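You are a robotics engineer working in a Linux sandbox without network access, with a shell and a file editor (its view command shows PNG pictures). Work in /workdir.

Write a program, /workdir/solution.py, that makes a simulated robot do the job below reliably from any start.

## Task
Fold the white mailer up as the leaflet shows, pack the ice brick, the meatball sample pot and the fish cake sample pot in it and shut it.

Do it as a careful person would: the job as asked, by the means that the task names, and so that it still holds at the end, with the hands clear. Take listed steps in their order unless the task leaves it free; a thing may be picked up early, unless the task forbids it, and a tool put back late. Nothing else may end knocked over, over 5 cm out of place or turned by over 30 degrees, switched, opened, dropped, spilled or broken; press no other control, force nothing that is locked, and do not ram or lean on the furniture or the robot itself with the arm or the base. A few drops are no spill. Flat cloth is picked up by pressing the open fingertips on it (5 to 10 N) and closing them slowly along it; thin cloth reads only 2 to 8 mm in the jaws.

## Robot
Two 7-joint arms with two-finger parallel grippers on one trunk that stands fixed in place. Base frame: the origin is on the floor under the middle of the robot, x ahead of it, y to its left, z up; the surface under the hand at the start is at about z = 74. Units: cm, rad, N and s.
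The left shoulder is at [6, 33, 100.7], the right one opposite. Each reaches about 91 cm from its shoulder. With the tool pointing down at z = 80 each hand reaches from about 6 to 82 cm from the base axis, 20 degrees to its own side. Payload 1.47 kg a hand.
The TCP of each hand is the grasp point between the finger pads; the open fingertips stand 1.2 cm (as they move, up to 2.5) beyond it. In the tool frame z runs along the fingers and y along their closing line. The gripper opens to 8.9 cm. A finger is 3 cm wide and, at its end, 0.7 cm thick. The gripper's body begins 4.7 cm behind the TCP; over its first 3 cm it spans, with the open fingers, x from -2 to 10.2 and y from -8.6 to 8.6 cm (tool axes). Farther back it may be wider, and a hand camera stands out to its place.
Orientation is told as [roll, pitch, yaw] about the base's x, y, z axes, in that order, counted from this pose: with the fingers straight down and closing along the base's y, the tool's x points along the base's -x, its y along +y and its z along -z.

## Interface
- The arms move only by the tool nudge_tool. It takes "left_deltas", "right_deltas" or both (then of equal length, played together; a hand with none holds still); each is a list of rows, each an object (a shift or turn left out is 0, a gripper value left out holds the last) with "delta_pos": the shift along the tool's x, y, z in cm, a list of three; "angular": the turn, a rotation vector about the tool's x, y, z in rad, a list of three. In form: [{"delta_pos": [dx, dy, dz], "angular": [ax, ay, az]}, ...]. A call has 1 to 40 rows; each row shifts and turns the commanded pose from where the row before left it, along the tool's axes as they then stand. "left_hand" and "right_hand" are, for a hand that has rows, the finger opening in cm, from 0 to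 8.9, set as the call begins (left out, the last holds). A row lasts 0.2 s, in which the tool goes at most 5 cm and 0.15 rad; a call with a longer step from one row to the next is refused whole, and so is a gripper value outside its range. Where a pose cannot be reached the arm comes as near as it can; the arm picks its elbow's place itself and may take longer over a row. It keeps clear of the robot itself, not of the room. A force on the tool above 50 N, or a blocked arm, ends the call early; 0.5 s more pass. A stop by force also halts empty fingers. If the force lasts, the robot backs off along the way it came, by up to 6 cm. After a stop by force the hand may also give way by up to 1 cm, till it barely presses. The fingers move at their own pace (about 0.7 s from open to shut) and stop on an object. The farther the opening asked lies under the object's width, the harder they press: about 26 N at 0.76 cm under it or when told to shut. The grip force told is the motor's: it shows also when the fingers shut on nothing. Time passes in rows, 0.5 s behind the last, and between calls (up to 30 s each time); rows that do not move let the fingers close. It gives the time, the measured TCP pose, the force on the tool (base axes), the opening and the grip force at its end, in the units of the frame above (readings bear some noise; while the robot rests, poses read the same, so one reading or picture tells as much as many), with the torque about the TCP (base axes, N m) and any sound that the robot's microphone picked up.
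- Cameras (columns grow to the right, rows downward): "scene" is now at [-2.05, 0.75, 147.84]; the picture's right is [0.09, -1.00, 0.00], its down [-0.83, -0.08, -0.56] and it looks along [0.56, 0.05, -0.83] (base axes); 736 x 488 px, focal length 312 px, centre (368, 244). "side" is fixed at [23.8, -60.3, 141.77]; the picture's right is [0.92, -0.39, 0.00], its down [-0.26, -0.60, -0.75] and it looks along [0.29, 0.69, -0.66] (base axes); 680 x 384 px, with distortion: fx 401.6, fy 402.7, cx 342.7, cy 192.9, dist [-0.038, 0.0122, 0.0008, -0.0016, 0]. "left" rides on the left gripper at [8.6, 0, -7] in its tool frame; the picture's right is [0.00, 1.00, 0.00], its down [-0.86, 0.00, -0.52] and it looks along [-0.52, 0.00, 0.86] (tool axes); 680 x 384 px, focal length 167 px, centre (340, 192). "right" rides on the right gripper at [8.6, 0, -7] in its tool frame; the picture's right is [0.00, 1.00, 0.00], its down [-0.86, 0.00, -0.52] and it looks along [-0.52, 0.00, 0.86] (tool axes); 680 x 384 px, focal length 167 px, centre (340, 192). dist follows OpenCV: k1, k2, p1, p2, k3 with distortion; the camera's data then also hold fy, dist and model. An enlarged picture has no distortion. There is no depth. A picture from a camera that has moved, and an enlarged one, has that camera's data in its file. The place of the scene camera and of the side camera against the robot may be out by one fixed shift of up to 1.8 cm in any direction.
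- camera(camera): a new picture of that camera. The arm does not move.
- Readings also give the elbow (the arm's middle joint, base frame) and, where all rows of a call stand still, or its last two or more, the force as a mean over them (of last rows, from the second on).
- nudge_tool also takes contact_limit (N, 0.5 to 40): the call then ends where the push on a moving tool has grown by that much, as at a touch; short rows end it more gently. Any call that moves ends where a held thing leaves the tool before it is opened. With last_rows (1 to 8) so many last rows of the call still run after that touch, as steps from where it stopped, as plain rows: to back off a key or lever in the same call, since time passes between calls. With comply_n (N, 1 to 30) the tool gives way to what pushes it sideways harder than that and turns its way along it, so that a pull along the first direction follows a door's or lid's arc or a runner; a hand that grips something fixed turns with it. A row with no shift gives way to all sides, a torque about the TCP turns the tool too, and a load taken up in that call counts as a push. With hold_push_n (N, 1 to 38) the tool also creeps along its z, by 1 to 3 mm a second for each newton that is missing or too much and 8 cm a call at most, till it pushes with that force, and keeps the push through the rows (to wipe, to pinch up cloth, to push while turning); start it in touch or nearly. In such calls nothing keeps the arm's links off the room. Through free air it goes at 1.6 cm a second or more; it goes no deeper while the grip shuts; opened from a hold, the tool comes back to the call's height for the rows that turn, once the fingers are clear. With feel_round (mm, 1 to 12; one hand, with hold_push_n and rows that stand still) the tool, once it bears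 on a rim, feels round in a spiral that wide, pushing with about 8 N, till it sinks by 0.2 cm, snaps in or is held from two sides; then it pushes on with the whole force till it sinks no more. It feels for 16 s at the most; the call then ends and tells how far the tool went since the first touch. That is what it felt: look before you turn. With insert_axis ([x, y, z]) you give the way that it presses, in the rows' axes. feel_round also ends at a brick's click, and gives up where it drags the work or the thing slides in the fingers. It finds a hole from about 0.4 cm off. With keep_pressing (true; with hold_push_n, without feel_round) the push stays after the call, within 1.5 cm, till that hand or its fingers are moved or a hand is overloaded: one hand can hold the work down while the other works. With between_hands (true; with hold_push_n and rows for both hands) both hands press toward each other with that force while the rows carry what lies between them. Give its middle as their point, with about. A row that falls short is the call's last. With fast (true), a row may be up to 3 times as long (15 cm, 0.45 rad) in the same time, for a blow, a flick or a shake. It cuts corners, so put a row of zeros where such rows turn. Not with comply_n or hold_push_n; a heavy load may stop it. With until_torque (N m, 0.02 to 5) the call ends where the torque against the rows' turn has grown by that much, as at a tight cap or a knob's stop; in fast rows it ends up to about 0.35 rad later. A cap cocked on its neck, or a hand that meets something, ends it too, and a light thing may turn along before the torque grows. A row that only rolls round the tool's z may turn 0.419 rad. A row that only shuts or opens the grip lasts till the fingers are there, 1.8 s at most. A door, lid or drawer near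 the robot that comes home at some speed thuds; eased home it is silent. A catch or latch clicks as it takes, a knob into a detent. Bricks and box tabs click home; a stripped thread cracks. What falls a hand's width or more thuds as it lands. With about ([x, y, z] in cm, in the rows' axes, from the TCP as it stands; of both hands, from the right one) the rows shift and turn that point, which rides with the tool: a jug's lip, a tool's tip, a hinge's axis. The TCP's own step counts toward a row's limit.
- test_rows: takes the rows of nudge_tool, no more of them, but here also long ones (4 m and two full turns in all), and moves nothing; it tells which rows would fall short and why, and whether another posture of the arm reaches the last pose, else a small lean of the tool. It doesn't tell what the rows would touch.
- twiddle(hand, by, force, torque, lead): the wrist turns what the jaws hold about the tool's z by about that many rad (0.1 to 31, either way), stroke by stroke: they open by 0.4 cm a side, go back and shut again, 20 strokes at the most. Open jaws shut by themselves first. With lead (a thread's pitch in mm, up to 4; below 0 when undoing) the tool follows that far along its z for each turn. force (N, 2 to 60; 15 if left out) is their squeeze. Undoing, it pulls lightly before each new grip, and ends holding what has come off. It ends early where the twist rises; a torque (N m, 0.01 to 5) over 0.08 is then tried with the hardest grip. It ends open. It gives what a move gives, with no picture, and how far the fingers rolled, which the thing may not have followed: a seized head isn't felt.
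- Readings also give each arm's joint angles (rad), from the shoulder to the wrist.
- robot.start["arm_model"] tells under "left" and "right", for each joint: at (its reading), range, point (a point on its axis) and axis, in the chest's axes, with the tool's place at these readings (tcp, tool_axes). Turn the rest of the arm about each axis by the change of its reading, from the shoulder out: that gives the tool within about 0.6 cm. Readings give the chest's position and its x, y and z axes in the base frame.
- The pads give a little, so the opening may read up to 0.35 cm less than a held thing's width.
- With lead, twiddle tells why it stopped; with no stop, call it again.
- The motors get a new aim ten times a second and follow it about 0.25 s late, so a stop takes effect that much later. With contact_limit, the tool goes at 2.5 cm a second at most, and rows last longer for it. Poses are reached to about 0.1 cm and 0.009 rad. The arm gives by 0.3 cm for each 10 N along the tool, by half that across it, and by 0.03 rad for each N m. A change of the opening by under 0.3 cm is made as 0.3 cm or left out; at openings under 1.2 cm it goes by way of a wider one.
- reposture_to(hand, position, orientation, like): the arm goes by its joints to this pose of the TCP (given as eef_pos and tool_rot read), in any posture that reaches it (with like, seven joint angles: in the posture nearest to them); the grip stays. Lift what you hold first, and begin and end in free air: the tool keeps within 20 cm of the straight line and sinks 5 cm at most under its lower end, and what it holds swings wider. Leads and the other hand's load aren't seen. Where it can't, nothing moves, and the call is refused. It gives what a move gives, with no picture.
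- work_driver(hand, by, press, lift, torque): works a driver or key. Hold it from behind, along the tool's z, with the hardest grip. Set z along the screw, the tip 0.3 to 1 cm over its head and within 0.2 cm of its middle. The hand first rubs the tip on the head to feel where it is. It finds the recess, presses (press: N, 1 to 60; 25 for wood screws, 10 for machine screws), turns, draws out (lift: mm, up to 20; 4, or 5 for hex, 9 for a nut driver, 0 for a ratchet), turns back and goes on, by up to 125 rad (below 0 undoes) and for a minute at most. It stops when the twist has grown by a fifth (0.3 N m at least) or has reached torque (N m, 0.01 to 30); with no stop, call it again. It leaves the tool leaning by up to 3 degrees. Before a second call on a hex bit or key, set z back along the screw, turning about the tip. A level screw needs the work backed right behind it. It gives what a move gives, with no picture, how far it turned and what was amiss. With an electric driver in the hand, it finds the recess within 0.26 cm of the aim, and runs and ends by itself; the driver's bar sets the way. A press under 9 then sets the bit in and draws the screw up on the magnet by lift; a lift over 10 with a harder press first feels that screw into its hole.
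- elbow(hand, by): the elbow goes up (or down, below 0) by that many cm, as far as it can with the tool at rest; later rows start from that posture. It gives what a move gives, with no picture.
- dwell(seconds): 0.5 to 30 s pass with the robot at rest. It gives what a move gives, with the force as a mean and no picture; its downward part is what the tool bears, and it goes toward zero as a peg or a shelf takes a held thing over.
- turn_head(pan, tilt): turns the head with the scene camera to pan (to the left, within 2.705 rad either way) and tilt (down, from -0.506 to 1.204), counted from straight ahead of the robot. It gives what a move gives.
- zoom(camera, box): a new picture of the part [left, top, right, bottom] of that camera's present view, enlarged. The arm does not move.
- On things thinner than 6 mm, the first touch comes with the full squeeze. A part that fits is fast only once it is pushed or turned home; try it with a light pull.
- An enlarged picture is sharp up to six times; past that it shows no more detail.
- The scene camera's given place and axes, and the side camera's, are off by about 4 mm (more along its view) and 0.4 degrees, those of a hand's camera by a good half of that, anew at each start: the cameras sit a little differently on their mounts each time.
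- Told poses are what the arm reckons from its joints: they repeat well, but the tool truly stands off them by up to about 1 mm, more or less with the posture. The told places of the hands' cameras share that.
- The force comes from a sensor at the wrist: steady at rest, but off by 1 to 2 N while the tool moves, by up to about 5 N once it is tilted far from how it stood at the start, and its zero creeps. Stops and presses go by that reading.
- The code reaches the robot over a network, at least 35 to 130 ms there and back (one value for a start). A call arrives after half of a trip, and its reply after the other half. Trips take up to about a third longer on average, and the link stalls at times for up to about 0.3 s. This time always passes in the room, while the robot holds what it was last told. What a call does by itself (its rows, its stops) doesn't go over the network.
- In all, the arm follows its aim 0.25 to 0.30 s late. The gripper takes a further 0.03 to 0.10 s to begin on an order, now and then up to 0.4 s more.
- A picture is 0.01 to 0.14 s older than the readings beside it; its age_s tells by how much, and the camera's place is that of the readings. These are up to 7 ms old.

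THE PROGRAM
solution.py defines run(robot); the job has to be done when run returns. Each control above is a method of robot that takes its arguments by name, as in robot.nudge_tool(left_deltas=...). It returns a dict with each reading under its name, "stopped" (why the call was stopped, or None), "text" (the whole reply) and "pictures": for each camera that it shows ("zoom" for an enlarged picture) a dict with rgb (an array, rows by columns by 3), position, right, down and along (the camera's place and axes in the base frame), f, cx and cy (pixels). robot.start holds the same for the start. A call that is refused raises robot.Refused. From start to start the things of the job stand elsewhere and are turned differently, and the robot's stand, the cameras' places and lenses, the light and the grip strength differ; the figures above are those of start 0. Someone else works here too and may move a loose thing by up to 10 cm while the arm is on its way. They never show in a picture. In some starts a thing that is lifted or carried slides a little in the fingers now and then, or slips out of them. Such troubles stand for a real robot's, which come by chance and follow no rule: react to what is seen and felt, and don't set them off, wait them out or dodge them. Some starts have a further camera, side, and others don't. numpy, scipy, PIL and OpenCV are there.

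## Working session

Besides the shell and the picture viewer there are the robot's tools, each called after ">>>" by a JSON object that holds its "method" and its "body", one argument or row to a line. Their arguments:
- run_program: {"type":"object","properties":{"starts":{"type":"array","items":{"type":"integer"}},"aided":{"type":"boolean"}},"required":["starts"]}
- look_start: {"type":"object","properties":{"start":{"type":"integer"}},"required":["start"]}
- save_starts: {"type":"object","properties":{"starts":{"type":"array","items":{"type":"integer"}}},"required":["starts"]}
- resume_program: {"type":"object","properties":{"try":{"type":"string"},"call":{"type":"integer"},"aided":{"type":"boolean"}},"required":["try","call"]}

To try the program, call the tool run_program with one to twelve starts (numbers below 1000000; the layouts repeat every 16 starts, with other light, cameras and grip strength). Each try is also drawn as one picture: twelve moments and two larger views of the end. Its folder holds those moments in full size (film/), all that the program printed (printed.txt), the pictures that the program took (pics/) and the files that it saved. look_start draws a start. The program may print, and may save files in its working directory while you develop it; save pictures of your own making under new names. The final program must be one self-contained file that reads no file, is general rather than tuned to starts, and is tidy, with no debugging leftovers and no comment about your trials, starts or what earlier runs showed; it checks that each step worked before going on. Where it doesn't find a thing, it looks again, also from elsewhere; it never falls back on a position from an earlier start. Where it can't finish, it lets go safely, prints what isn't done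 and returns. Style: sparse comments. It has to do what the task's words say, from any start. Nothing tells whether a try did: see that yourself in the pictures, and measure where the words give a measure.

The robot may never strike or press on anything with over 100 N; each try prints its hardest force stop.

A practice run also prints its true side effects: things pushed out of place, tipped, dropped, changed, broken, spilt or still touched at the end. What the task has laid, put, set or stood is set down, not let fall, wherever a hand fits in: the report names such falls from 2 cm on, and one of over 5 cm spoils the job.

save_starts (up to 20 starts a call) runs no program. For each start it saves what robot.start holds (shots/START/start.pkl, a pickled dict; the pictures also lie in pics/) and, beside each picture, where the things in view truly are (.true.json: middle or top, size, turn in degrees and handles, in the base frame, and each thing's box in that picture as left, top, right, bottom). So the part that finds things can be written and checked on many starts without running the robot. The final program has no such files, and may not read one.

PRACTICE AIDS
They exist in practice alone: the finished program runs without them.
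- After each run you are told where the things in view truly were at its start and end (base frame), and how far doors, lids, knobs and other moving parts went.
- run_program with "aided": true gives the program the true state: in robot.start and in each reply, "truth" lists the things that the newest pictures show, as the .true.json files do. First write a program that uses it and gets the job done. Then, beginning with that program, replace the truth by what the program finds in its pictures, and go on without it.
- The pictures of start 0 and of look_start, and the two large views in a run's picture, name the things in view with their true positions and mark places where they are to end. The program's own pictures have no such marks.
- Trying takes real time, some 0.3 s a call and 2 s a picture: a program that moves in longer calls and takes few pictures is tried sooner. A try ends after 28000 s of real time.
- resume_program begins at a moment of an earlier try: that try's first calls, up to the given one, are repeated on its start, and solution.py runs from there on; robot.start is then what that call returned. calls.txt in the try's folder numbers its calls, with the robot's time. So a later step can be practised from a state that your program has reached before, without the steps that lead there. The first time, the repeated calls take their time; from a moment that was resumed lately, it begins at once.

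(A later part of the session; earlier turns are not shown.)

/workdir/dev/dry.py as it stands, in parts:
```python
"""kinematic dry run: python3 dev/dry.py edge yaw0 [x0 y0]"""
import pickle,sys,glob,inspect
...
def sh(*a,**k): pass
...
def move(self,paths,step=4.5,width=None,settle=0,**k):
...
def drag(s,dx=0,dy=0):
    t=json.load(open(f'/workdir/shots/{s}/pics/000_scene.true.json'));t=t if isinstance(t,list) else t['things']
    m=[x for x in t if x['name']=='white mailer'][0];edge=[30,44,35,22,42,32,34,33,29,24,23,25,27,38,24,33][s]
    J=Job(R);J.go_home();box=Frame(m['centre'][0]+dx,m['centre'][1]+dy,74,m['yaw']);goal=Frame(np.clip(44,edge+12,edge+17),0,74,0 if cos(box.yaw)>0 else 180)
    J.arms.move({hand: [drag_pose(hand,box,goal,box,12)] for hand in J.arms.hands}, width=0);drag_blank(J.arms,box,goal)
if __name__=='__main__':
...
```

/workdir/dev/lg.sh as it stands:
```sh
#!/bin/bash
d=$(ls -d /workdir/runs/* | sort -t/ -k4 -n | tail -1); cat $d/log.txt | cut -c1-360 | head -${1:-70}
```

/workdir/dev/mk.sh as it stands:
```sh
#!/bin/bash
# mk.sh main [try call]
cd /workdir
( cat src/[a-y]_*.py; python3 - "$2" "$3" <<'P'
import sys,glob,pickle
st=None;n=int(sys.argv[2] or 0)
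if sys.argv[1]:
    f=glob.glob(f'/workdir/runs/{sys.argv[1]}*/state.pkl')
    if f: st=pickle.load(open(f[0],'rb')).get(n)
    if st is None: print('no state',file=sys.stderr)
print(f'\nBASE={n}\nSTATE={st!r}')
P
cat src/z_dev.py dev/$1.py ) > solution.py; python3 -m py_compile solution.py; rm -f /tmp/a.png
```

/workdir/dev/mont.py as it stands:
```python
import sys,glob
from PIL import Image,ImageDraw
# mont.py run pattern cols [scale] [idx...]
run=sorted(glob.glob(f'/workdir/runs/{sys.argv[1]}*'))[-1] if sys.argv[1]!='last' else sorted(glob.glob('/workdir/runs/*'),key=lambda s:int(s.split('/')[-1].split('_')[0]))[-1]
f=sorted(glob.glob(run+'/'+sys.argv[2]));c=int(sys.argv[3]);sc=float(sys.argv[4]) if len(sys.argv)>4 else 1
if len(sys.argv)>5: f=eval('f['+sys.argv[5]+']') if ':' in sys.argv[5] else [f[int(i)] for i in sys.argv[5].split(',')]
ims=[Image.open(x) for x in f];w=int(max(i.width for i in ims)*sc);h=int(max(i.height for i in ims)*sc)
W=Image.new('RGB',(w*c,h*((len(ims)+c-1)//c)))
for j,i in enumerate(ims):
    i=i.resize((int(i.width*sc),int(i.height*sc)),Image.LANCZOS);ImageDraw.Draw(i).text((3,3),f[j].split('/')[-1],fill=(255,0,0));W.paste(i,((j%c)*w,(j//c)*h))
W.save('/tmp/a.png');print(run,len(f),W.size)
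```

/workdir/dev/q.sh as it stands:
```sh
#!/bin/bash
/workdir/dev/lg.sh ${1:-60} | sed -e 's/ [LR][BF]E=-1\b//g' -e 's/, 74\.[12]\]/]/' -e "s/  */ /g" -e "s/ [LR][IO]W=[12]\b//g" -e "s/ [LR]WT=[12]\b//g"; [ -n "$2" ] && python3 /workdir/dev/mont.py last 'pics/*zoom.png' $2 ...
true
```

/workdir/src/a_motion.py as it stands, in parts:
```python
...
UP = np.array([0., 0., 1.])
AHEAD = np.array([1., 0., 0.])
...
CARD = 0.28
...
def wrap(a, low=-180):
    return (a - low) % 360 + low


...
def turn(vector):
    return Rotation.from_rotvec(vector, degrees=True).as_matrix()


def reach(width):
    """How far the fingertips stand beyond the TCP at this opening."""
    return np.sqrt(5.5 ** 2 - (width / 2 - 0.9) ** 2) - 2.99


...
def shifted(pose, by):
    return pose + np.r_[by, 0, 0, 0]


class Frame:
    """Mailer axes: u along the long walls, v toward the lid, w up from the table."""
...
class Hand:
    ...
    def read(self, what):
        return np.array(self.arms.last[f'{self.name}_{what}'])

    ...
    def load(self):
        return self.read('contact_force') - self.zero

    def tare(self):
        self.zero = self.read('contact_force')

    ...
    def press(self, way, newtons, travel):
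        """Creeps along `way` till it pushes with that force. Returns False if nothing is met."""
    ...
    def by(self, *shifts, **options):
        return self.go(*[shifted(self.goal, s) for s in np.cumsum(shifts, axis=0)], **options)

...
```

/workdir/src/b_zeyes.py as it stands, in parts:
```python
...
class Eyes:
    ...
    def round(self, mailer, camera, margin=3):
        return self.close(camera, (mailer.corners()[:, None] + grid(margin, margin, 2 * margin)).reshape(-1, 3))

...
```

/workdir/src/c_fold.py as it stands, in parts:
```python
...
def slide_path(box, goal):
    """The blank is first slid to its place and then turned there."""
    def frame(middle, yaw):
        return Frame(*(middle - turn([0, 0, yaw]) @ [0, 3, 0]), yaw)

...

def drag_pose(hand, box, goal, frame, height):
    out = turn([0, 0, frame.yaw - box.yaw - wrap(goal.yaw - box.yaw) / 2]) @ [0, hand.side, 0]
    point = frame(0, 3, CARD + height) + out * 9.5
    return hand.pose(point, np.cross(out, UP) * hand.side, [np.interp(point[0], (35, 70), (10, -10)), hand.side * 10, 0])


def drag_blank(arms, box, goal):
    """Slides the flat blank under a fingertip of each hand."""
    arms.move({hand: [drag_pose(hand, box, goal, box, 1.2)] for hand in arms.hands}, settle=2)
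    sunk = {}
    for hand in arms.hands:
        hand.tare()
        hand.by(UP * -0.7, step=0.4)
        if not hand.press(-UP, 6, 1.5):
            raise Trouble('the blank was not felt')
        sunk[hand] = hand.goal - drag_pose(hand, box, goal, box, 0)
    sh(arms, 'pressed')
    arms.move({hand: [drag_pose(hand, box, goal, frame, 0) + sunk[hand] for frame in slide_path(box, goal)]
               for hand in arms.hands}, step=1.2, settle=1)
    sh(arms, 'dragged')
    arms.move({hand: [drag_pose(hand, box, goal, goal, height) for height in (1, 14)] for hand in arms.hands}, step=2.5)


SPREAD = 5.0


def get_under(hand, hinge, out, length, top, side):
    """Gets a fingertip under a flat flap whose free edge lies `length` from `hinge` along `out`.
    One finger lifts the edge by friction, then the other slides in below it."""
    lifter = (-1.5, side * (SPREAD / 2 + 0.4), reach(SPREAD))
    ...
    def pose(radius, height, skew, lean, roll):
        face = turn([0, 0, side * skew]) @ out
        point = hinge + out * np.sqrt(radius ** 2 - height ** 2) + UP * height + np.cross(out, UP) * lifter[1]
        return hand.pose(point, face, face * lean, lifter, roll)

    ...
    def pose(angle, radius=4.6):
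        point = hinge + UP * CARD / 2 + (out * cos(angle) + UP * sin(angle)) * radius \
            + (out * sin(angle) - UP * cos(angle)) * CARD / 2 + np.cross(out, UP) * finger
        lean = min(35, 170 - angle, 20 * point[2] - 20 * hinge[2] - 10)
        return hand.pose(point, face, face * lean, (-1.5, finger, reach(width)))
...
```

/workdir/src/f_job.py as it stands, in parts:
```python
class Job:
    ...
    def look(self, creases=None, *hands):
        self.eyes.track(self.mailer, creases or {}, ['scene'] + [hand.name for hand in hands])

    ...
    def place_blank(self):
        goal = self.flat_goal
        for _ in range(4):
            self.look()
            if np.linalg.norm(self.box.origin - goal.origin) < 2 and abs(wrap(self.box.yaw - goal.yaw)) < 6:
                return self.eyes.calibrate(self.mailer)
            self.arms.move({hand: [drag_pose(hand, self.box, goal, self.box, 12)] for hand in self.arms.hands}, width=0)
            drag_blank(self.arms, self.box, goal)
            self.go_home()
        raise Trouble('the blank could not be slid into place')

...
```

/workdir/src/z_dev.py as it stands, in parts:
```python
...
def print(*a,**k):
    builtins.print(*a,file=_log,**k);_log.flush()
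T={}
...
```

>>> {"method": "resume_program", "body": {
  "try": "057_start3",
  "call": 37,
  "aided": true
}}

```text
start 3: the program ran to its end; ended at 172 s after 74 calls; force stops 0; side effects: none; picture: runs/061_start3/film.png
truly, at the start (base frame, cm): white mailer middle [38.8, -4.6, 74.1], turned -67.0 degrees; ice brick middle [39.5, -27.9, 75.0], turned -95.0 degrees; white mailer inside top [39.2, -4.5, 74.3], turned -67.0 degrees; meatball sample pot middle [60.1, 22.6, 75.1], turned -88.0 degrees; fish cake sample pot middle [47.7, 18.6, 75.1], turned -61.0 degrees; white mailer right outer wall middle [43.6, -15.7, 74.1], turned to -0.0 degrees (shut 90.0, open 0.0); white mailer right wall top middle [44.7, -18.4, 74.1], turned to -0.0 degrees (shut 90.0, open 0.0); white mailer right inner wall middle [45.9, -21.1, 74.1], turned to 0.0 degrees (shut 90.0, open 0.0); white mailer right back ear middle [50.3, -11.9, 74.1], turned to 0.0 degrees (shut 90.0, open 0.0); white mailer right front ear middle [36.2, -18.0, 74.1], turned to -0.0 degrees (shut 90.0, open 0.0); white mailer back wall middle [46.0, -1.5, 74.1], turned to -0.0 degrees (shut 90.0, open 0.0); white mailer front wall middle [31.7, -7.7, 74.1], turned to 0.0 degrees (shut 90.0, open 0.0); white mailer right lid wing middle [57.1, -7.8, 74.1], turned to 0.0 degrees (shut 90.0, open 0.0); white mailer lid middle [53.0, 1.5, 74.1], turned to -0.0 degrees (shut 90.0, open 0.0); white mailer left back ear middle [41.4, 8.7, 74.1], turned to 0.0 degrees (shut 90.0, open 0.0); white mailer left lid wing middle [49.1, 10.8, 74.1], turned to 0.0 degrees (shut 90.0, open 0.0)
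truly, at the end (base frame, cm): white mailer middle [37.0, -2.9, 74.2], turned -35.0 degrees; ice brick middle [39.8, -44.0, 75.0], turned -91.0 degrees; white mailer inside top [37.3, -2.5, 74.3], turned -35.0 degrees; meatball sample pot middle [60.1, 22.6, 75.1], turned -88.0 degrees; fish cake sample pot middle [63.1, 34.1, 75.1], turned -61.0 degrees; white mailer left lid wing middle [37.8, 15.6, 74.2], turned to 0.2 degrees (shut 90.0, open 0.0); white mailer right front ear middle [41.8, -15.6, 74.2], turned to 0.1 degrees (shut 90.0, open 0.0); white mailer tuck flap middle [50.2, 15.7, 74.2], turned to 0.1 degrees (shut 90.0, open 0.0); white mailer right inner wall middle [51.6, -13.2, 74.2], turned to 0.0 degrees (shut 90.0, open 0.0); white mailer left back ear middle [32.3, 9.9, 74.2], turned to 0.3 degrees (shut 90.0, open 0.0); white mailer right wall top middle [49.3, -11.5, 74.2], turned to 0.0 degrees (shut 90.0, open 0.0); white mailer front wall middle [32.5, -9.2, 74.2], turned to 0.0 degrees (shut 90.0, open 0.0); white mailer lid middle [46.0, 9.7, 74.2], turned to 0.0 degrees (shut 90.0, open 0.0); white mailer right outer wall middle [46.8, -9.8, 74.2], turned to 0.0 degrees (shut 90.0, open 0.0)
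truly, parts that move: white mailer right outer wall turns from 90 (shut) to 0 (open) degrees: -0 at the start, -0 to 0.1 on the way, 0 at the end; white mailer right wall top turns from 90 (shut) to 0 (open) degrees: -0 at the start, -0 to -0 on the way, 0 at the end; white mailer right inner wall turns from 90 (shut) to 0 (open) degrees: 0 at the start, 0 to 0 on the way, 0 at the end; white mailer right back ear turns from 90 (shut) to 0 (open) degrees: 0 at the start, 0 to 0.1 on the way, 0.1 at the end; white mailer right front ear turns from 90 (shut) to 0 (open) degrees: -0 at the start, -0 to 0.1 on the way, 0.1 at the end; white mailer back wall turns from 90 (shut) to 0 (open) degrees: -0 at the start, -0.1 to -0 on the way, -0 at the end; white mailer front wall turns from 90 (shut) to 0 (open) degrees: 0 at the start, 0 to 0.1 on the way, 0 at the end; white mailer right lid wing turns from 90 (shut) to 0 (open) degrees: 0 at the start, 0 to 0.3 on the way, 0.3 at the end
```

```bash
cd /workdir && dev/q.sh 70 | grep -v "^touch" | cut -c1-150
```

```text
38 look [38.96 -4.44] 293.5 q=0.99 err [0.16 0.16] 0.5 
side 3 [np.float64(0.2454545454545496), np.float64(0.3681818181818244)]
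True [38.13 -1.85] -67 [ 0.4 -1.7 5.3] [ 0.6 -2. 3.5] [38.3 -2.2] -66.0
True [37.24 1.83] -67 [ 0.2 -2.8 5.6] [ 0.8 -1.3 3.2] [37.5 1.3] -66.0
True [37.75 1.02] -49 [ 2.4 -1.3 5. ] [-2.7 1. 7.1] [37.9 1. ] -55.0
True [38.76 0.27] -24 [2.7 1. 6.2] [-2.5 -1.1 5.4] [38.5 0.5] -39.0
51 STOP stopped in row 4 (right hand): the force on the tool changed by as much as was asked; the commanded 
False [40. 0.] 0 [-2.2 -0.4 7. ] [0.2 0. 3.5] [39.1 0.2] -25.0
top 3 [np.float64(-0.1590909090909065), np.float64(0.009090909090900823)]
68 STOP stopped in row 4 (left hand): the force on the tool changed by as much as was asked; the commanded p
False [39.27 -2.26] -25 [ 0.6 -1. 2.9] [ 0.3 -0.9 1.2] [39.3 -1.4] -24.0
69 STOP stopped in row 2 (left hand): the force on the tool changed by as much as was asked; the commanded p
False [39.49 -5.55] -25 [ 0. -0.6 0.9] [-0.7 -0.3 2.8] [39.4 -1.8] -24.0
True [38.98 -5.24] -36 [-1.9 -0.4 4.1] [2. 0.1 4.3] [39.7 -3.7] -28.0
True [38.41 -4.69] -52 [-1.8 0.1 4.2] [ 2.7 -0.4 5.3] [39.7 -3.6] -32.0
True [38. -4.] -67 [-1.8 0.7 4.4] [ 2.4 -1.5 5.6] [39.6 -3.5] -36.0
side 2 [np.float64(0.3136363636363626), np.float64(0.4363636363636232)]
True [39.02 -1.75] -36 [ 0.3 -1.5 3.3] [ 0.8 -0.7 2.9] [39.2 -2. ] -36.0
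True [38.24 0.57] -36 [ 0.5 -2. 3.9] [ 0.1 0.1 -0.3] [38.7 0.1] -35.0
True [38.68 0.31] -26 [ 1.9 -0.1 3.9] [-0.3 0.1 0.3] [38. 0.3] -33.0
True [39.32 0.08] -13 [1.8 0.3 3.6] [-0.8 0.7 1.6] [36.5 0.2] -31.0
True [40. 0.] 0 [2.2 0.7 4. ] [-1.7 -0.6 3.6] [35.7 -0.3] -26.0
top 2 [np.float64(-0.06818181818182723), np.float64(-0.013636363636365445)]
True [37.31 -2.54] -26 [-0.2 0.3 0.9] [-1.1 1.1 3.6] [36.7 -1.7] -25.0
True [39.45 -5.52] -26 [-0.2 -0.6 0.5] [-1.3 1.1 4.1] [38. -3.5] -24.0
True [38.95 -5.22] -37 [-0.4 -0.2 0. ] [1.6 0.1 3.4] [37.6 -3.5] -27.0
True [38.39 -4.67] -52 [-2. 0.1 3.2] [ 2. -0.9 3.4] [37.3 -3.2] -31.0
True [38. -4.] -67 [-1.6 0.3 2.7] [ 1.5 -1.3 4. ] [37. -2.9] -35.0
```

```bash
cd /workdir && cat > dev/t1.py <<'EOF'
VERBOSE=True;CHEAT=True;STOP=None
def main(J):
    arms=J.arms;J.look()
    def tf():
        t=T['white mailer'];return Frame(*t['centre'][:2],74,t['yaw'])
    for k,(kind,N,lim,w) in enumerate((('vert',3,20,0),('vert',3,20,4),('vert',2,20,8.9),('top20',3,20,0),('top20',3,20,6))):
        box=tf();goal=Frame(41,0,74,-20) if box.yaw<-40 else Frame(39,-3,74,-65)
        def dp(hand,frame,height):
            out = turn([0, 0, frame.yaw - box.yaw - wrap(goal.yaw - box.yaw) / 2]) @ [0, hand.side, 0]
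            y=np.array([0,hand.side,0.])
            if kind=='vert': return hand.pose(frame(0,3,CARD+height)+out*10,np.cross(out, UP) * hand.side,(0,0,0),(0,0,reach(w)))
            return hand.pose(frame(0,3,CARD+height)+out*10,AHEAD,AHEAD*20,(1.5,0,reach(w)))
        arms.move({hand: [dp(hand, box, 12),dp(hand, box, 1.2)] for hand in arms.hands}, width=w,settle=2)
        sunk = {}
        for hand in arms.hands:
            hand.tare()
            hand.by(UP * -0.7, step=0.4)
            hand.press(-UP, N, 2)
            sunk[hand] = hand.goal - dp(hand, box, 0)
        print(kind,N,w,np.array([s[2] for s in sunk.values()]),box.yaw);P=slide_path(box,goal)
        for i in range(0,20,4):
            r=arms.move({hand: [dp(hand,f,0)+sunk[hand] for f in P[i:i+4]] for hand in arms.hands}, step=1.2, contact_limit=lim)
            print(r,P[i+3].origin[:2],'%.0f'%P[i+3].yaw,arms.left.load.round(1),arms.right.load.round(1),tf().origin[:2],tf().yaw)
        arms.move({hand:[shifted(hand.goal,UP*10)] for hand in arms.hands})
EOF
dev/mk.sh t1 057 37
```

```text
(no output)
```

>>> {"method": "resume_program", "body": {
  "try": "057_start3",
  "call": 37,
  "aided": true
}}

```text
start 3: the program ran to its end; ended at 164 s after 83 calls; force stops 0; side effects: none; picture: runs/062_start3/film.png
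truly, at the start (base frame, cm): white mailer middle [38.8, -4.6, 74.1], turned -67.0 degrees; ice brick middle [39.5, -27.9, 75.0], turned -95.0 degrees; white mailer inside top [39.2, -4.5, 74.3], turned -67.0 degrees; meatball sample pot middle [60.1, 22.6, 75.1], turned -88.0 degrees; fish cake sample pot middle [47.7, 18.6, 75.1], turned -61.0 degrees; white mailer right outer wall middle [43.6, -15.7, 74.1], turned to -0.0 degrees (shut 90.0, open 0.0); white mailer right wall top middle [44.7, -18.4, 74.1], turned to -0.0 degrees (shut 90.0, open 0.0); white mailer right inner wall middle [45.9, -21.1, 74.1], turned to 0.0 degrees (shut 90.0, open 0.0); white mailer right back ear middle [50.3, -11.9, 74.1], turned to 0.0 degrees (shut 90.0, open 0.0); white mailer right front ear middle [36.2, -18.0, 74.1], turned to -0.0 degrees (shut 90.0, open 0.0); white mailer back wall middle [46.0, -1.5, 74.1], turned to -0.0 degrees (shut 90.0, open 0.0); white mailer front wall middle [31.7, -7.7, 74.1], turned to 0.0 degrees (shut 90.0, open 0.0); white mailer right lid wing middle [57.1, -7.8, 74.1], turned to 0.0 degrees (shut 90.0, open 0.0); white mailer lid middle [53.0, 1.5, 74.1], turned to -0.0 degrees (shut 90.0, open 0.0); white mailer left back ear middle [41.4, 8.7, 74.1], turned to 0.0 degrees (shut 90.0, open 0.0); white mailer left lid wing middle [49.1, 10.8, 74.1], turned to 0.0 degrees (shut 90.0, open 0.0)
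truly, at the end (base frame, cm): white mailer middle [40.7, -2.1, 74.2], turned -45.0 degrees; ice brick middle [39.8, -44.0, 75.0], turned -91.0 degrees; white mailer inside top [41.0, -1.8, 74.3], turned -45.0 degrees; meatball sample pot middle [60.1, 22.6, 75.1], turned -88.0 degrees; fish cake sample pot middle [63.1, 34.1, 75.1], turned -61.0 degrees; white mailer front wall middle [35.2, -7.7, 74.1], turned to 0.0 degrees (shut 90.0, open 0.0); white mailer back wall middle [46.2, 3.4, 74.2], turned to -0.0 degrees (shut 90.0, open 0.0); white mailer left back ear middle [38.1, 11.2, 74.2], turned to 0.1 degrees (shut 90.0, open 0.0); white mailer right front ear middle [43.3, -15.5, 74.2], turned to 0.0 degrees (shut 90.0, open 0.0); white mailer left lid wing middle [44.4, 16.0, 74.2], turned to 0.1 degrees (shut 90.0, open 0.0); white mailer lid middle [51.6, 8.9, 74.1], turned to 0.0 degrees (shut 90.0, open 0.0); white mailer right outer wall middle [49.2, -10.6, 74.2], turned to 0.0 degrees (shut 90.0, open 0.0); white mailer left outer wall middle [32.2, 6.3, 74.2], turned to 0.0 degrees (shut 90.0, open 0.0); white mailer right wall top middle [51.4, -12.7, 74.2], turned to -0.0 degrees (shut 90.0, open 0.0); white mailer left wall top middle [30.0, 8.4, 74.2], turned to 0.1 degrees (shut 90.0, open 0.0); white mailer tuck flap middle [56.7, 14.0, 74.2], turned to 0.1 degrees (shut 90.0, open 0.0)
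truly, parts that move: white mailer right outer wall turns from 90 (shut) to 0 (open) degrees: -0 at the start, -0 to 0.1 on the way, 0 at the end; white mailer right wall top turns from 90 (shut) to 0 (open) degrees: -0 at the start, -0 to -0 on the way, -0 at the end; white mailer right inner wall turns from 90 (shut) to 0 (open) degrees: 0 at the start, 0 to 0 on the way, -0 at the end; white mailer right back ear turns from 90 (shut) to 0 (open) degrees: 0 at the start, 0 to 0.2 on the way, 0.2 at the end; white mailer right front ear turns from 90 (shut) to 0 (open) degrees: -0 at the start, -0 to -0 on the way, 0 at the end; white mailer back wall turns from 90 (shut) to 0 (open) degrees: -0 at the start, -0 to -0 on the way, -0 at the end; white mailer front wall turns from 90 (shut) to 0 (open) degrees: 0 at the start, 0 to 0.1 on the way, 0 at the end; white mailer right lid wing turns from 90 (shut) to 0 (open) degrees: 0 at the start, 0 to 0 on the way, 0 at the end
```

```bash
cd /workdir && dev/q.sh 70 | grep -v "^touch" | cut -c1-150
```

```text
38 look [38.96 -4.44] 293.5 q=0.99 err [0.16 0.16] 0.5 
vert 3 0 [-0.05 0.02] -67.0
True [39. -1.92] -67 [-0.4 -1.2 3.2] [-0.4 -1.5 3.2] [39.2 -3.3] -67.0
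True [39.26 1.65] -67 [-0.5 -1.8 3.5] [-0.4 -1.1 3.4] [39.6 -1.4] -67.0
True [39.59 1.06] -54 [ 1.5 -0.5 2.5] [-0.4 0.7 2.2] [40.1 -1.5] -63.0
True [40.22 0.43] -37 [1.8 0.1 2.7] [-1.5 0.1 3. ] [40.9 -1.6] -56.0
True [41. 0.] -20 [1.4 1.9 4. ] [-1.4 -1.6 3.9] [41.6 -1.8] -48.0
vert 3 4 [-0.06 -0. ] -48.0
True [40.83 -0.68] -48 [ 1.6 -1.7 3.6] [ 0.5 -0.7 1.8] [41.2 -1.2] -48.0
True [39.8 0.81] -48 [ 1.5 -2.1 4.9] [ 0.8 -1.8 5.9] [40.6 -0.3] -48.0
True [40.08 0.53] -40 [2.3 0.3 5.2] [-1.8 -0.2 3.6] [40.7 -0.3] -44.0
True [40.52 0.23] -30 [ 2.6 -0.3 4.8] [-2.1 -0.7 4.7] [40.9 -0.5] -40.0
True [41. 0.] -20 [3.2 0.1 5.1] [-1.1 -0.7 2.9] [41. -0.6] -35.0
vert 2 8.9 [0.04 0.09] -35.0
True [40.51 -2.14] -35 [0.7 1.2 1.7] [0.6 0.4 1.1] [40.7 -1.4] -35.0
True [40. -4.19] -35 [0.8 1.9 3.1] [0.9 0.4 2.7] [40.4 -2.5] -35.0
True [39.67 -3.92] -43 [-1.9 0.7 3.3] [ 0.8 -0.4 1.4] [40.4 -2.4] -38.0
True [39.29 -3.49] -54 [-1. 1.2 3.9] [ 1. -0.1 2.8] [40.5 -2.3] -42.0
True [39. -3.] -65 [-1.5 1. 3.8] [0.4 0.2 0.6] [40.7 -2.3] -45.0
top20 3 0 [-0.07 0.01] -45.0
True [40.36 -1.02] -45 [ 0.4 -1.2 2.8] [-0.1 -1.1 2.7] [40.5 -1.6] -45.0
True [39.9 0.7] -45 [ 0.8 -1.5 3.3] [-0.2 -1.2 3. ] [40.3 -0.6] -45.0
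True [40.17 0.46] -38 [1.7 0.1 2.6] [-1.8 0.2 3.2] [40.5 -0.6] -43.0
True [40.57 0.2 ] -29 [1.8 0.6 3.1] [-2. 0.2 3.5] [40.8 -0.7] -40.0
True [41. 0.] -20 [1.8 0.6 3.9] [-1.7 0.1 3.6] [41. -0.7] -36.0
top20 3 6 [-0.03 0.02] -36.0
True [40.55 -2.18] -36 [1.1 1. 2.5] [0.4 0.6 2.3] [40.8 -1.4] -37.0
True [39.96 -4.16] -36 [0.7 0.9 2.9] [0.2 1. 1.2] [40.4 -2.4] -37.0
True [39.64 -3.89] -44 [-1.8 0.2 3.2] [ 1.6 -0.1 2.5] [40.5 -2.3] -39.0
True [39.28 -3.48] -54 [-2.4 0.3 3.8] [ 1.5 -0.6 3.4] [40.6 -2.2] -42.0
True [39. -3.] -65 [-1.9 -0.1 3.6] [ 1.7 -0.2 2.4] [40.7 -2.1] -45.0
```

```bash
cd /workdir && cat > dev/t1.py <<'EOF'
VERBOSE=True;CHEAT=True;STOP=None
def main(J):
    arms=J.arms;J.look()
    def tf():
        t=T['white mailer'];return Frame(*t['centre'][:2],74,t['yaw'])
    for k,(N,lim,R,step) in enumerate(((7,20,10,1.2),(10,25,10,1.2),(7,None,10,1.2),(7,None,10,0.6))):
        box=tf();goal=Frame(41,0,74,0) if box.yaw<-40 else Frame(39,-3,74,-65)
        def dp(hand,frame,height):
            out = turn([0, 0, frame.yaw - box.yaw - wrap(goal.yaw - box.yaw) / 2]) @ [0, hand.side, 0]
            y=np.array([0,hand.side,0.])
            return hand.pose(frame(0,3,CARD+height+.3)+out*R,AHEAD,y*47)
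        arms.move({hand: [dp(hand, box, 12),dp(hand, box, 1.2)] for hand in arms.hands}, width=0,settle=2)
        sunk = {}
        for hand in arms.hands:
            hand.tare()
            hand.by(UP * -1, step=0.4)
            hand.press(-UP, N, 2.5)
            sunk[hand] = hand.goal - dp(hand, box, 0)
        print(N,lim,np.array([s[2] for s in sunk.values()]),box.yaw);P=slide_path(box,goal)
        for i in range(0,20,4):
            r=arms.move({hand: [dp(hand,f,0)+sunk[hand] for f in P[i:i+4]] for hand in arms.hands}, step=step, **({'contact_limit':lim} if lim else {}))
            print(r,P[i+3].origin[:2],'%.0f'%P[i+3].yaw,arms.left.load.round(1),arms.right.load.round(1),tf().origin[:2],tf().yaw)
        arms.move({hand:[shifted(hand.goal,UP*10)] for hand in arms.hands})
EOF
dev/mk.sh t1 057 37
```

```text
(no output)
```

>>> {"method": "resume_program", "body": {
  "try": "057_start3",
  "call": 37,
  "aided": true
}}

```text
start 3: the program ran to its end; ended at 135 s after 54 calls; force stops 0; side effects: none; picture: runs/063_start3/film.png
truly, at the start (base frame, cm): white mailer middle [38.8, -4.6, 74.1], turned -67.0 degrees; ice brick middle [39.5, -27.9, 75.0], turned -95.0 degrees; white mailer inside top [39.2, -4.5, 74.3], turned -67.0 degrees; meatball sample pot middle [60.1, 22.6, 75.1], turned -88.0 degrees; fish cake sample pot middle [47.7, 18.6, 75.1], turned -61.0 degrees; white mailer right outer wall middle [43.6, -15.7, 74.1], turned to -0.0 degrees (shut 90.0, open 0.0); white mailer right wall top middle [44.7, -18.4, 74.1], turned to -0.0 degrees (shut 90.0, open 0.0); white mailer right inner wall middle [45.9, -21.1, 74.1], turned to 0.0 degrees (shut 90.0, open 0.0); white mailer right back ear middle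 [50.3, -11.9, 74.1], turned to 0.0 degrees (shut 90.0, open 0.0); white mailer right front ear middle [36.2, -18.0, 74.1], turned to -0.0 degrees (shut 90.0, open 0.0); white mailer back wall middle [46.0, -1.5, 74.1], turned to -0.0 degrees (shut 90.0, open 0.0); white mailer front wall middle [31.7, -7.7, 74.1], turned to 0.0 degrees (shut 90.0, open 0.0); white mailer right lid wing middle [57.1, -7.8, 74.1], turned to 0.0 degrees (shut 90.0, open 0.0); white mailer lid middle [53.0, 1.5, 74.1], turned to -0.0 degrees (shut 90.0, open 0.0); white mailer left back ear middle [41.4, 8.7, 74.1], turned to 0.0 degrees (shut 90.0, open 0.0); white mailer left lid wing middle [49.1, 10.8, 74.1], turned to 0.0 degrees (shut 90.0, open 0.0)
truly, at the end (base frame, cm): white mailer middle [40.1, -3.8, 74.2], turned -51.0 degrees; ice brick middle [39.8, -44.0, 75.0], turned -91.0 degrees; white mailer inside top [40.4, -3.5, 74.3], turned -51.0 degrees; meatball sample pot middle [60.1, 22.6, 75.1], turned -88.0 degrees; fish cake sample pot middle [63.1, 34.1, 75.1], turned -61.0 degrees; white mailer left lid wing middle [45.8, 13.8, 74.2], turned to 0.2 degrees (shut 90.0, open 0.0); white mailer front wall middle [34.0, -8.7, 74.2], turned to 0.0 degrees (shut 90.0, open 0.0); white mailer right front ear middle [41.2, -17.3, 74.2], turned to 0.1 degrees (shut 90.0, open 0.0); white mailer left back ear middle [39.0, 9.8, 74.2], turned to 0.3 degrees (shut 90.0, open 0.0); white mailer lid middle [52.1, 5.9, 74.2], turned to 0.0 degrees (shut 90.0, open 0.0); white mailer back wall middle [46.2, 1.1, 74.2], turned to -0.0 degrees (shut 90.0, open 0.0); white mailer right outer wall middle [47.6, -13.1, 74.2], turned to 0.1 degrees (shut 90.0, open 0.0); white mailer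 right wall top middle [49.5, -15.4, 74.2], turned to -0.0 degrees (shut 90.0, open 0.0); white mailer tuck flap middle [57.8, 10.5, 74.2], turned to 0.3 degrees (shut 90.0, open 0.0); white mailer left outer wall middle [32.5, 5.6, 74.2], turned to 0.0 degrees (shut 90.0, open 0.0); white mailer right inner wall middle [51.3, -17.7, 74.2], turned to -0.0 degrees (shut 90.0, open 0.0)
truly, parts that move: white mailer right outer wall turns from 90 (shut) to 0 (open) degrees: -0 at the start, -0 to 0.1 on the way, 0.1 at the end; white mailer right wall top turns from 90 (shut) to 0 (open) degrees: -0 at the start, -0 to -0 on the way, -0 at the end; white mailer right inner wall turns from 90 (shut) to 0 (open) degrees: 0 at the start, 0 to 0 on the way, -0 at the end; white mailer right back ear turns from 90 (shut) to 0 (open) degrees: 0 at the start, 0 to 0 on the way, 0 at the end; white mailer right front ear turns from 90 (shut) to 0 (open) degrees: -0 at the start, -0 to 0.1 on the way, 0.1 at the end; white mailer back wall turns from 90 (shut) to 0 (open) degrees: -0 at the start, -0.1 to -0 on the way, -0 at the end; white mailer front wall turns from 90 (shut) to 0 (open) degrees: 0 at the start, 0 to 0.1 on the way, 0 at the end; white mailer right lid wing turns from 90 (shut) to 0 (open) degrees: 0 at the start, 0 to 0 on the way, 0 at the end
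```

```bash
cd /workdir && dev/q.sh 70 | grep -v "^touch" | cut -c1-150
```

```text
38 look [38.96 -4.44] 293.5 q=0.99 err [0.16 0.16] 0.5 
7 20 [-0.2 -0.01] -67.0
True [38.56 -1.85] -67 [ 0.7 -2.5 6.1] [-0.1 -2.7 7.2] [38.7 -2.2] -67.0
True [38.24 1.83] -67 [ 0. -1.9 6.7] [-0.3 -4.1 8. ] [38.4 1.4] -67.0
True [38.75 1.02] -49 [ 2.4 -1.9 5.3] [-3.5 1.6 8.6] [38.8 1.1] -55.0
True [39.76 0.27] -24 [3. 1.3 6.8] [-3.3 -1.3 8.4] [39.6 0.7] -37.0
True [41. 0.] 0 [2.6 3.2 7.7] [-1.9 -2.9 7.8] [40.5 0.2] -19.0
10 25 [-0.16 -0.22] -19.0
True [40.6 -1.84] -19 [0.3 3.7 7.3] [-0.1 2.5 7.9] [40.7 -1.5] -19.0
True [40.74 -4.57] -19 [-0.3 4.3 7.8] [-0.8 2. 8.1] [40.8 -4.1] -18.0
True [40.15 -4.29] -32 [-3.9 -1.2 8.8] [2.7 0.5 4.9] [40.6 -4.2] -26.0
True [39.48 -3.73] -48 [-4.6 -0.1 9.3] [ 2.9 -0.7 5.6] [40.4 -3.9] -38.0
True [39. -3.] -65 [-4. 2.2 9.3] [ 2.9 -2. 6.3] [40.3 -3.7] -50.0
7 None [-0.09 -0.15] -50.0
True [39.62 -1.66] -50 [ 0.5 -1.6 3. ] [ 1.4 -2.2 7.1] [39.7 -1.9] -50.0
True [38.7 1.07] -50 [ 0.9 -1.8 5.1] [ 0.9 -3.8 8.7] [38.9 0.7] -50.0
True [39.22 0.58] -36 [ 2.2 -1. 4.2] [-4.4 0.8 9.4] [39.5 0.6] -43.0
True [40.06 0.15] -18 [3.7 0.8 7.5] [-4. -0.2 9.1] [40.3 0.5] -31.0
True [41. 0.] 0 [2.7 2.5 6.3] [-3.1 -2.3 9.2] [41.2 0.5] -18.0
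7 None [-0.04 -0.11] -18.0
True [41.03 -1.68] -18 [-0.1 3.1 6.7] [0.2 2.4 6.1] [41.1 -1.4] -18.0
True [40.79 -4.59] -18 [-0.4 3.5 6.7] [1. 1.9 6.6] [40.9 -4.3] -18.0
True [40.18 -4.31] -31 [-3.1 -1. 7.4] [3.1 0.9 5. ] [40.7 -4.3] -26.0
True [39.49 -3.74] -48 [-4.4 1.4 8.1] [ 3.2 -1.2 6.9] [40.3 -4.1] -39.0
True [39. -3.] -65 [-3.4 1.6 7.6] [ 2.5 -2. 6.1] [40.1 -3.8] -51.0
```

```bash
cd /workdir && cat > /tmp/ed.py <<'EOF'
def sub(s, a, b, n=1):
    assert s.count(a) >= 1, a
    return s.replace(a, b) if n == 0 else s.replace(a, b, n)
p='src/c_fold.py'; s=open(p).read()
i=s.index('def drag_pose'); j=s.index('SPREAD = 5.0')
s=s[:i]+'''def drag_blank(arms, box, goal):
    """Slides the flat blank under a fingertip of each hand. Leaning fingers slide without chatter."""
    # The blank lags behind the fingers, so they turn farther than it has to.
    swing = np.clip(1.25 * wrap(goal.yaw - box.yaw), -100, 100)
    path = slide_path(box, Frame(*goal.origin[:2], box.origin[2], box.yaw + swing))

    def pose(hand, frame, height=0.):
        out = np.array([0, hand.side, 0])
        return hand.pose(frame(0, 3, CARD + 0.3 + height) + turn([0, 0, frame.yaw - box.yaw - swing / 2]) @ out * 10, AHEAD, out * 47)

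    arms.move({hand: [pose(hand, box, 12), pose(hand, box, 1.2)] for hand in arms.hands}, width=0, settle=2)
    sunk = {}
    for hand in arms.hands:
        hand.tare()
        hand.by(-UP, step=0.4)
        sunk[hand] = hand.goal - pose(hand, box) if hand.press(-UP, 7, 2) else None
    if all(depth is not None for depth in sunk.values()):
        arms.move({hand: [pose(hand, frame) + sunk[hand] for frame in path] for hand in arms.hands}, step=1.2, contact_limit=25)
    sh(arms, 'dragged')
    arms.move({hand: [shifted(hand.goal, UP * 12)] for hand in arms.hands})


'''+s[j:]
s=sub(s,'''        sunk[hand] = hand.goal - pose(hand, box) if hand.press(-UP, 7, 2) else None
    if all(depth is not None for depth in sunk.values()):
''','''        if hand.press(-UP, 7, 2):
            sunk[hand] = hand.goal - pose(hand, box)
    if len(sunk) == 2:
''')
open(p,'w').write(s)
p='src/f_job.py'; s=open(p).read()
s=sub(s,'''            self.arms.move({hand: [drag_pose(hand, self.box, goal, self.box, 12)] for hand in self.arms.hands}, width=0)
''','')
s=sub(s,'''        goal = self.flat_goal
        for _ in range(4):''','''        goal = self.flat_goal
        for _ in range(7):''')
open(p,'w').write(s)
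p='dev/dry.py'; s=open(p).read()
s=sub(s,"J.arms.move({hand: [drag_pose(hand,box,goal,box,12)] for hand in J.arms.hands}, width=0);","")
open(p,'w').write(s)
EOF
python3 /tmp/ed.py; python3 dev/dry.py | sed -n '/drag 0/,$p'; dev/mk.sh full 057 37
```

```text
drag 0
drag 1
drag 2
drag 3
drag 4
drag 5
drag 6
drag 7
drag 8
drag 9
drag 10
drag 11
drag 12
drag 13
drag 14
drag 15
```

>>> {"method": "resume_program", "body": {
  "try": "057_start3",
  "call": 37,
  "aided": true
}}

```text
start 3: the program ran to its end; ended at 653 s after 346 calls; force stops 0; side effects: meatball sample pot was let fall 3 cm into its place; picture: runs/064_start3/film.png
truly, at the start (base frame, cm): white mailer middle [38.8, -4.6, 74.1], turned -67.0 degrees; ice brick middle [39.5, -27.9, 75.0], turned -95.0 degrees; white mailer inside top [39.2, -4.5, 74.3], turned -67.0 degrees; meatball sample pot middle [60.1, 22.6, 75.1], turned -88.0 degrees; fish cake sample pot middle [47.7, 18.6, 75.1], turned -61.0 degrees; white mailer right outer wall middle [43.6, -15.7, 74.1], turned to -0.0 degrees (shut 90.0, open 0.0); white mailer right wall top middle [44.7, -18.4, 74.1], turned to -0.0 degrees (shut 90.0, open 0.0); white mailer right inner wall middle [45.9, -21.1, 74.1], turned to 0.0 degrees (shut 90.0, open 0.0); white mailer right back ear middle [50.3, -11.9, 74.1], turned to 0.0 degrees (shut 90.0, open 0.0); white mailer right front ear middle [36.2, -18.0, 74.1], turned to -0.0 degrees (shut 90.0, open 0.0); white mailer back wall middle [46.0, -1.5, 74.1], turned to -0.0 degrees (shut 90.0, open 0.0); white mailer front wall middle [31.7, -7.7, 74.1], turned to 0.0 degrees (shut 90.0, open 0.0); white mailer right lid wing middle [57.1, -7.8, 74.1],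 turned to 0.0 degrees (shut 90.0, open 0.0); white mailer lid middle [53.0, 1.5, 74.1], turned to -0.0 degrees (shut 90.0, open 0.0); white mailer left back ear middle [41.4, 8.7, 74.1], turned to 0.0 degrees (shut 90.0, open 0.0); white mailer left lid wing middle [49.1, 10.8, 74.1], turned to 0.0 degrees (shut 90.0, open 0.0)
truly, at the end (base frame, cm): white mailer middle [45.0, -0.3, 74.1], turned 90.0 degrees; ice brick middle [44.2, -4.4, 75.3], turned -90.0 degrees; white mailer inside top [44.6, -0.3, 74.3], turned 90.0 degrees; meatball sample pot middle [43.0, 3.7, 75.4], turned -102.0 degrees; fish cake sample pot middle [63.1, 34.1, 75.1], turned -61.0 degrees; white mailer lid middle [39.8, -0.3, 84.4], turned to 0.9 degrees (shut 90.0, open 0.0); white mailer right lid wing middle [39.7, 9.8, 84.5], turned to 0.1 degrees (shut 90.0, open 0.0); white mailer tuck flap middle [39.7, -0.3, 91.7], turned to 0.2 degrees (shut 90.0, open 0.0); white mailer right inner wall middle [45.0, 9.9, 79.6], turned to 63.2 degrees (shut 90.0, open 0.0); white mailer right back ear middle [42.0, 8.6, 76.7], turned to 92.0 degrees (shut 90.0, open 0.0); white mailer back wall middle [39.8, -0.3, 76.8], turned to 88.8 degrees (shut 90.0, open 0.0); white mailer right wall top middle [45.0, 12.4, 78.5], turned to 51.4 degrees (shut 90.0, open 0.0); white mailer right front ear middle [47.9, 8.7, 76.6], turned to 90.2 degrees (shut 90.0, open 0.0); white mailer front wall middle [50.2, -0.2, 76.8], turned to 90.6 degrees (shut 90.0, open 0.0); white mailer right outer wall middle [45.0, 10.8, 76.2], turned to 49.4 degrees (shut 90.0, open 0.0); white mailer left lid wing middle [39.8, -10.4, 84.5], turned to 0.2 degrees (shut 90.0, open 0.0)
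truly, parts that move: white mailer right outer wall turns from 90 (shut) to 0 (open) degrees: -0 at the start, -0 to 90.6 on the way, 49.4 at the end; white mailer right wall top turns from 90 (shut) to 0 (open) degrees: -0 at the start, -0 to 99.3 on the way, 51.4 at the end; white mailer right inner wall turns from 90 (shut) to 0 (open) degrees: 0 at the start, 0 to 108.2 on the way, 63.2 at the end; white mailer right back ear turns from 90 (shut) to 0 (open) degrees: 0 at the start, -27.2 to 157.3 on the way, 92 at the end; white mailer right front ear turns from 90 (shut) to 0 (open) degrees: -0 at the start, -0.2 to 158.3 on the way, 90.2 at the end; white mailer back wall turns from 90 (shut) to 0 (open) degrees: -0 at the start, -0 to 147.5 on the way, 88.8 at the end; white mailer front wall turns from 90 (shut) to 0 (open) degrees: 0 at the start, 0 to 132.1 on the way, 90.6 at the end; white mailer right lid wing turns from 90 (shut) to 0 (open) degrees: 0 at the start, 0 to 0.2 on the way, 0.1 at the end
```

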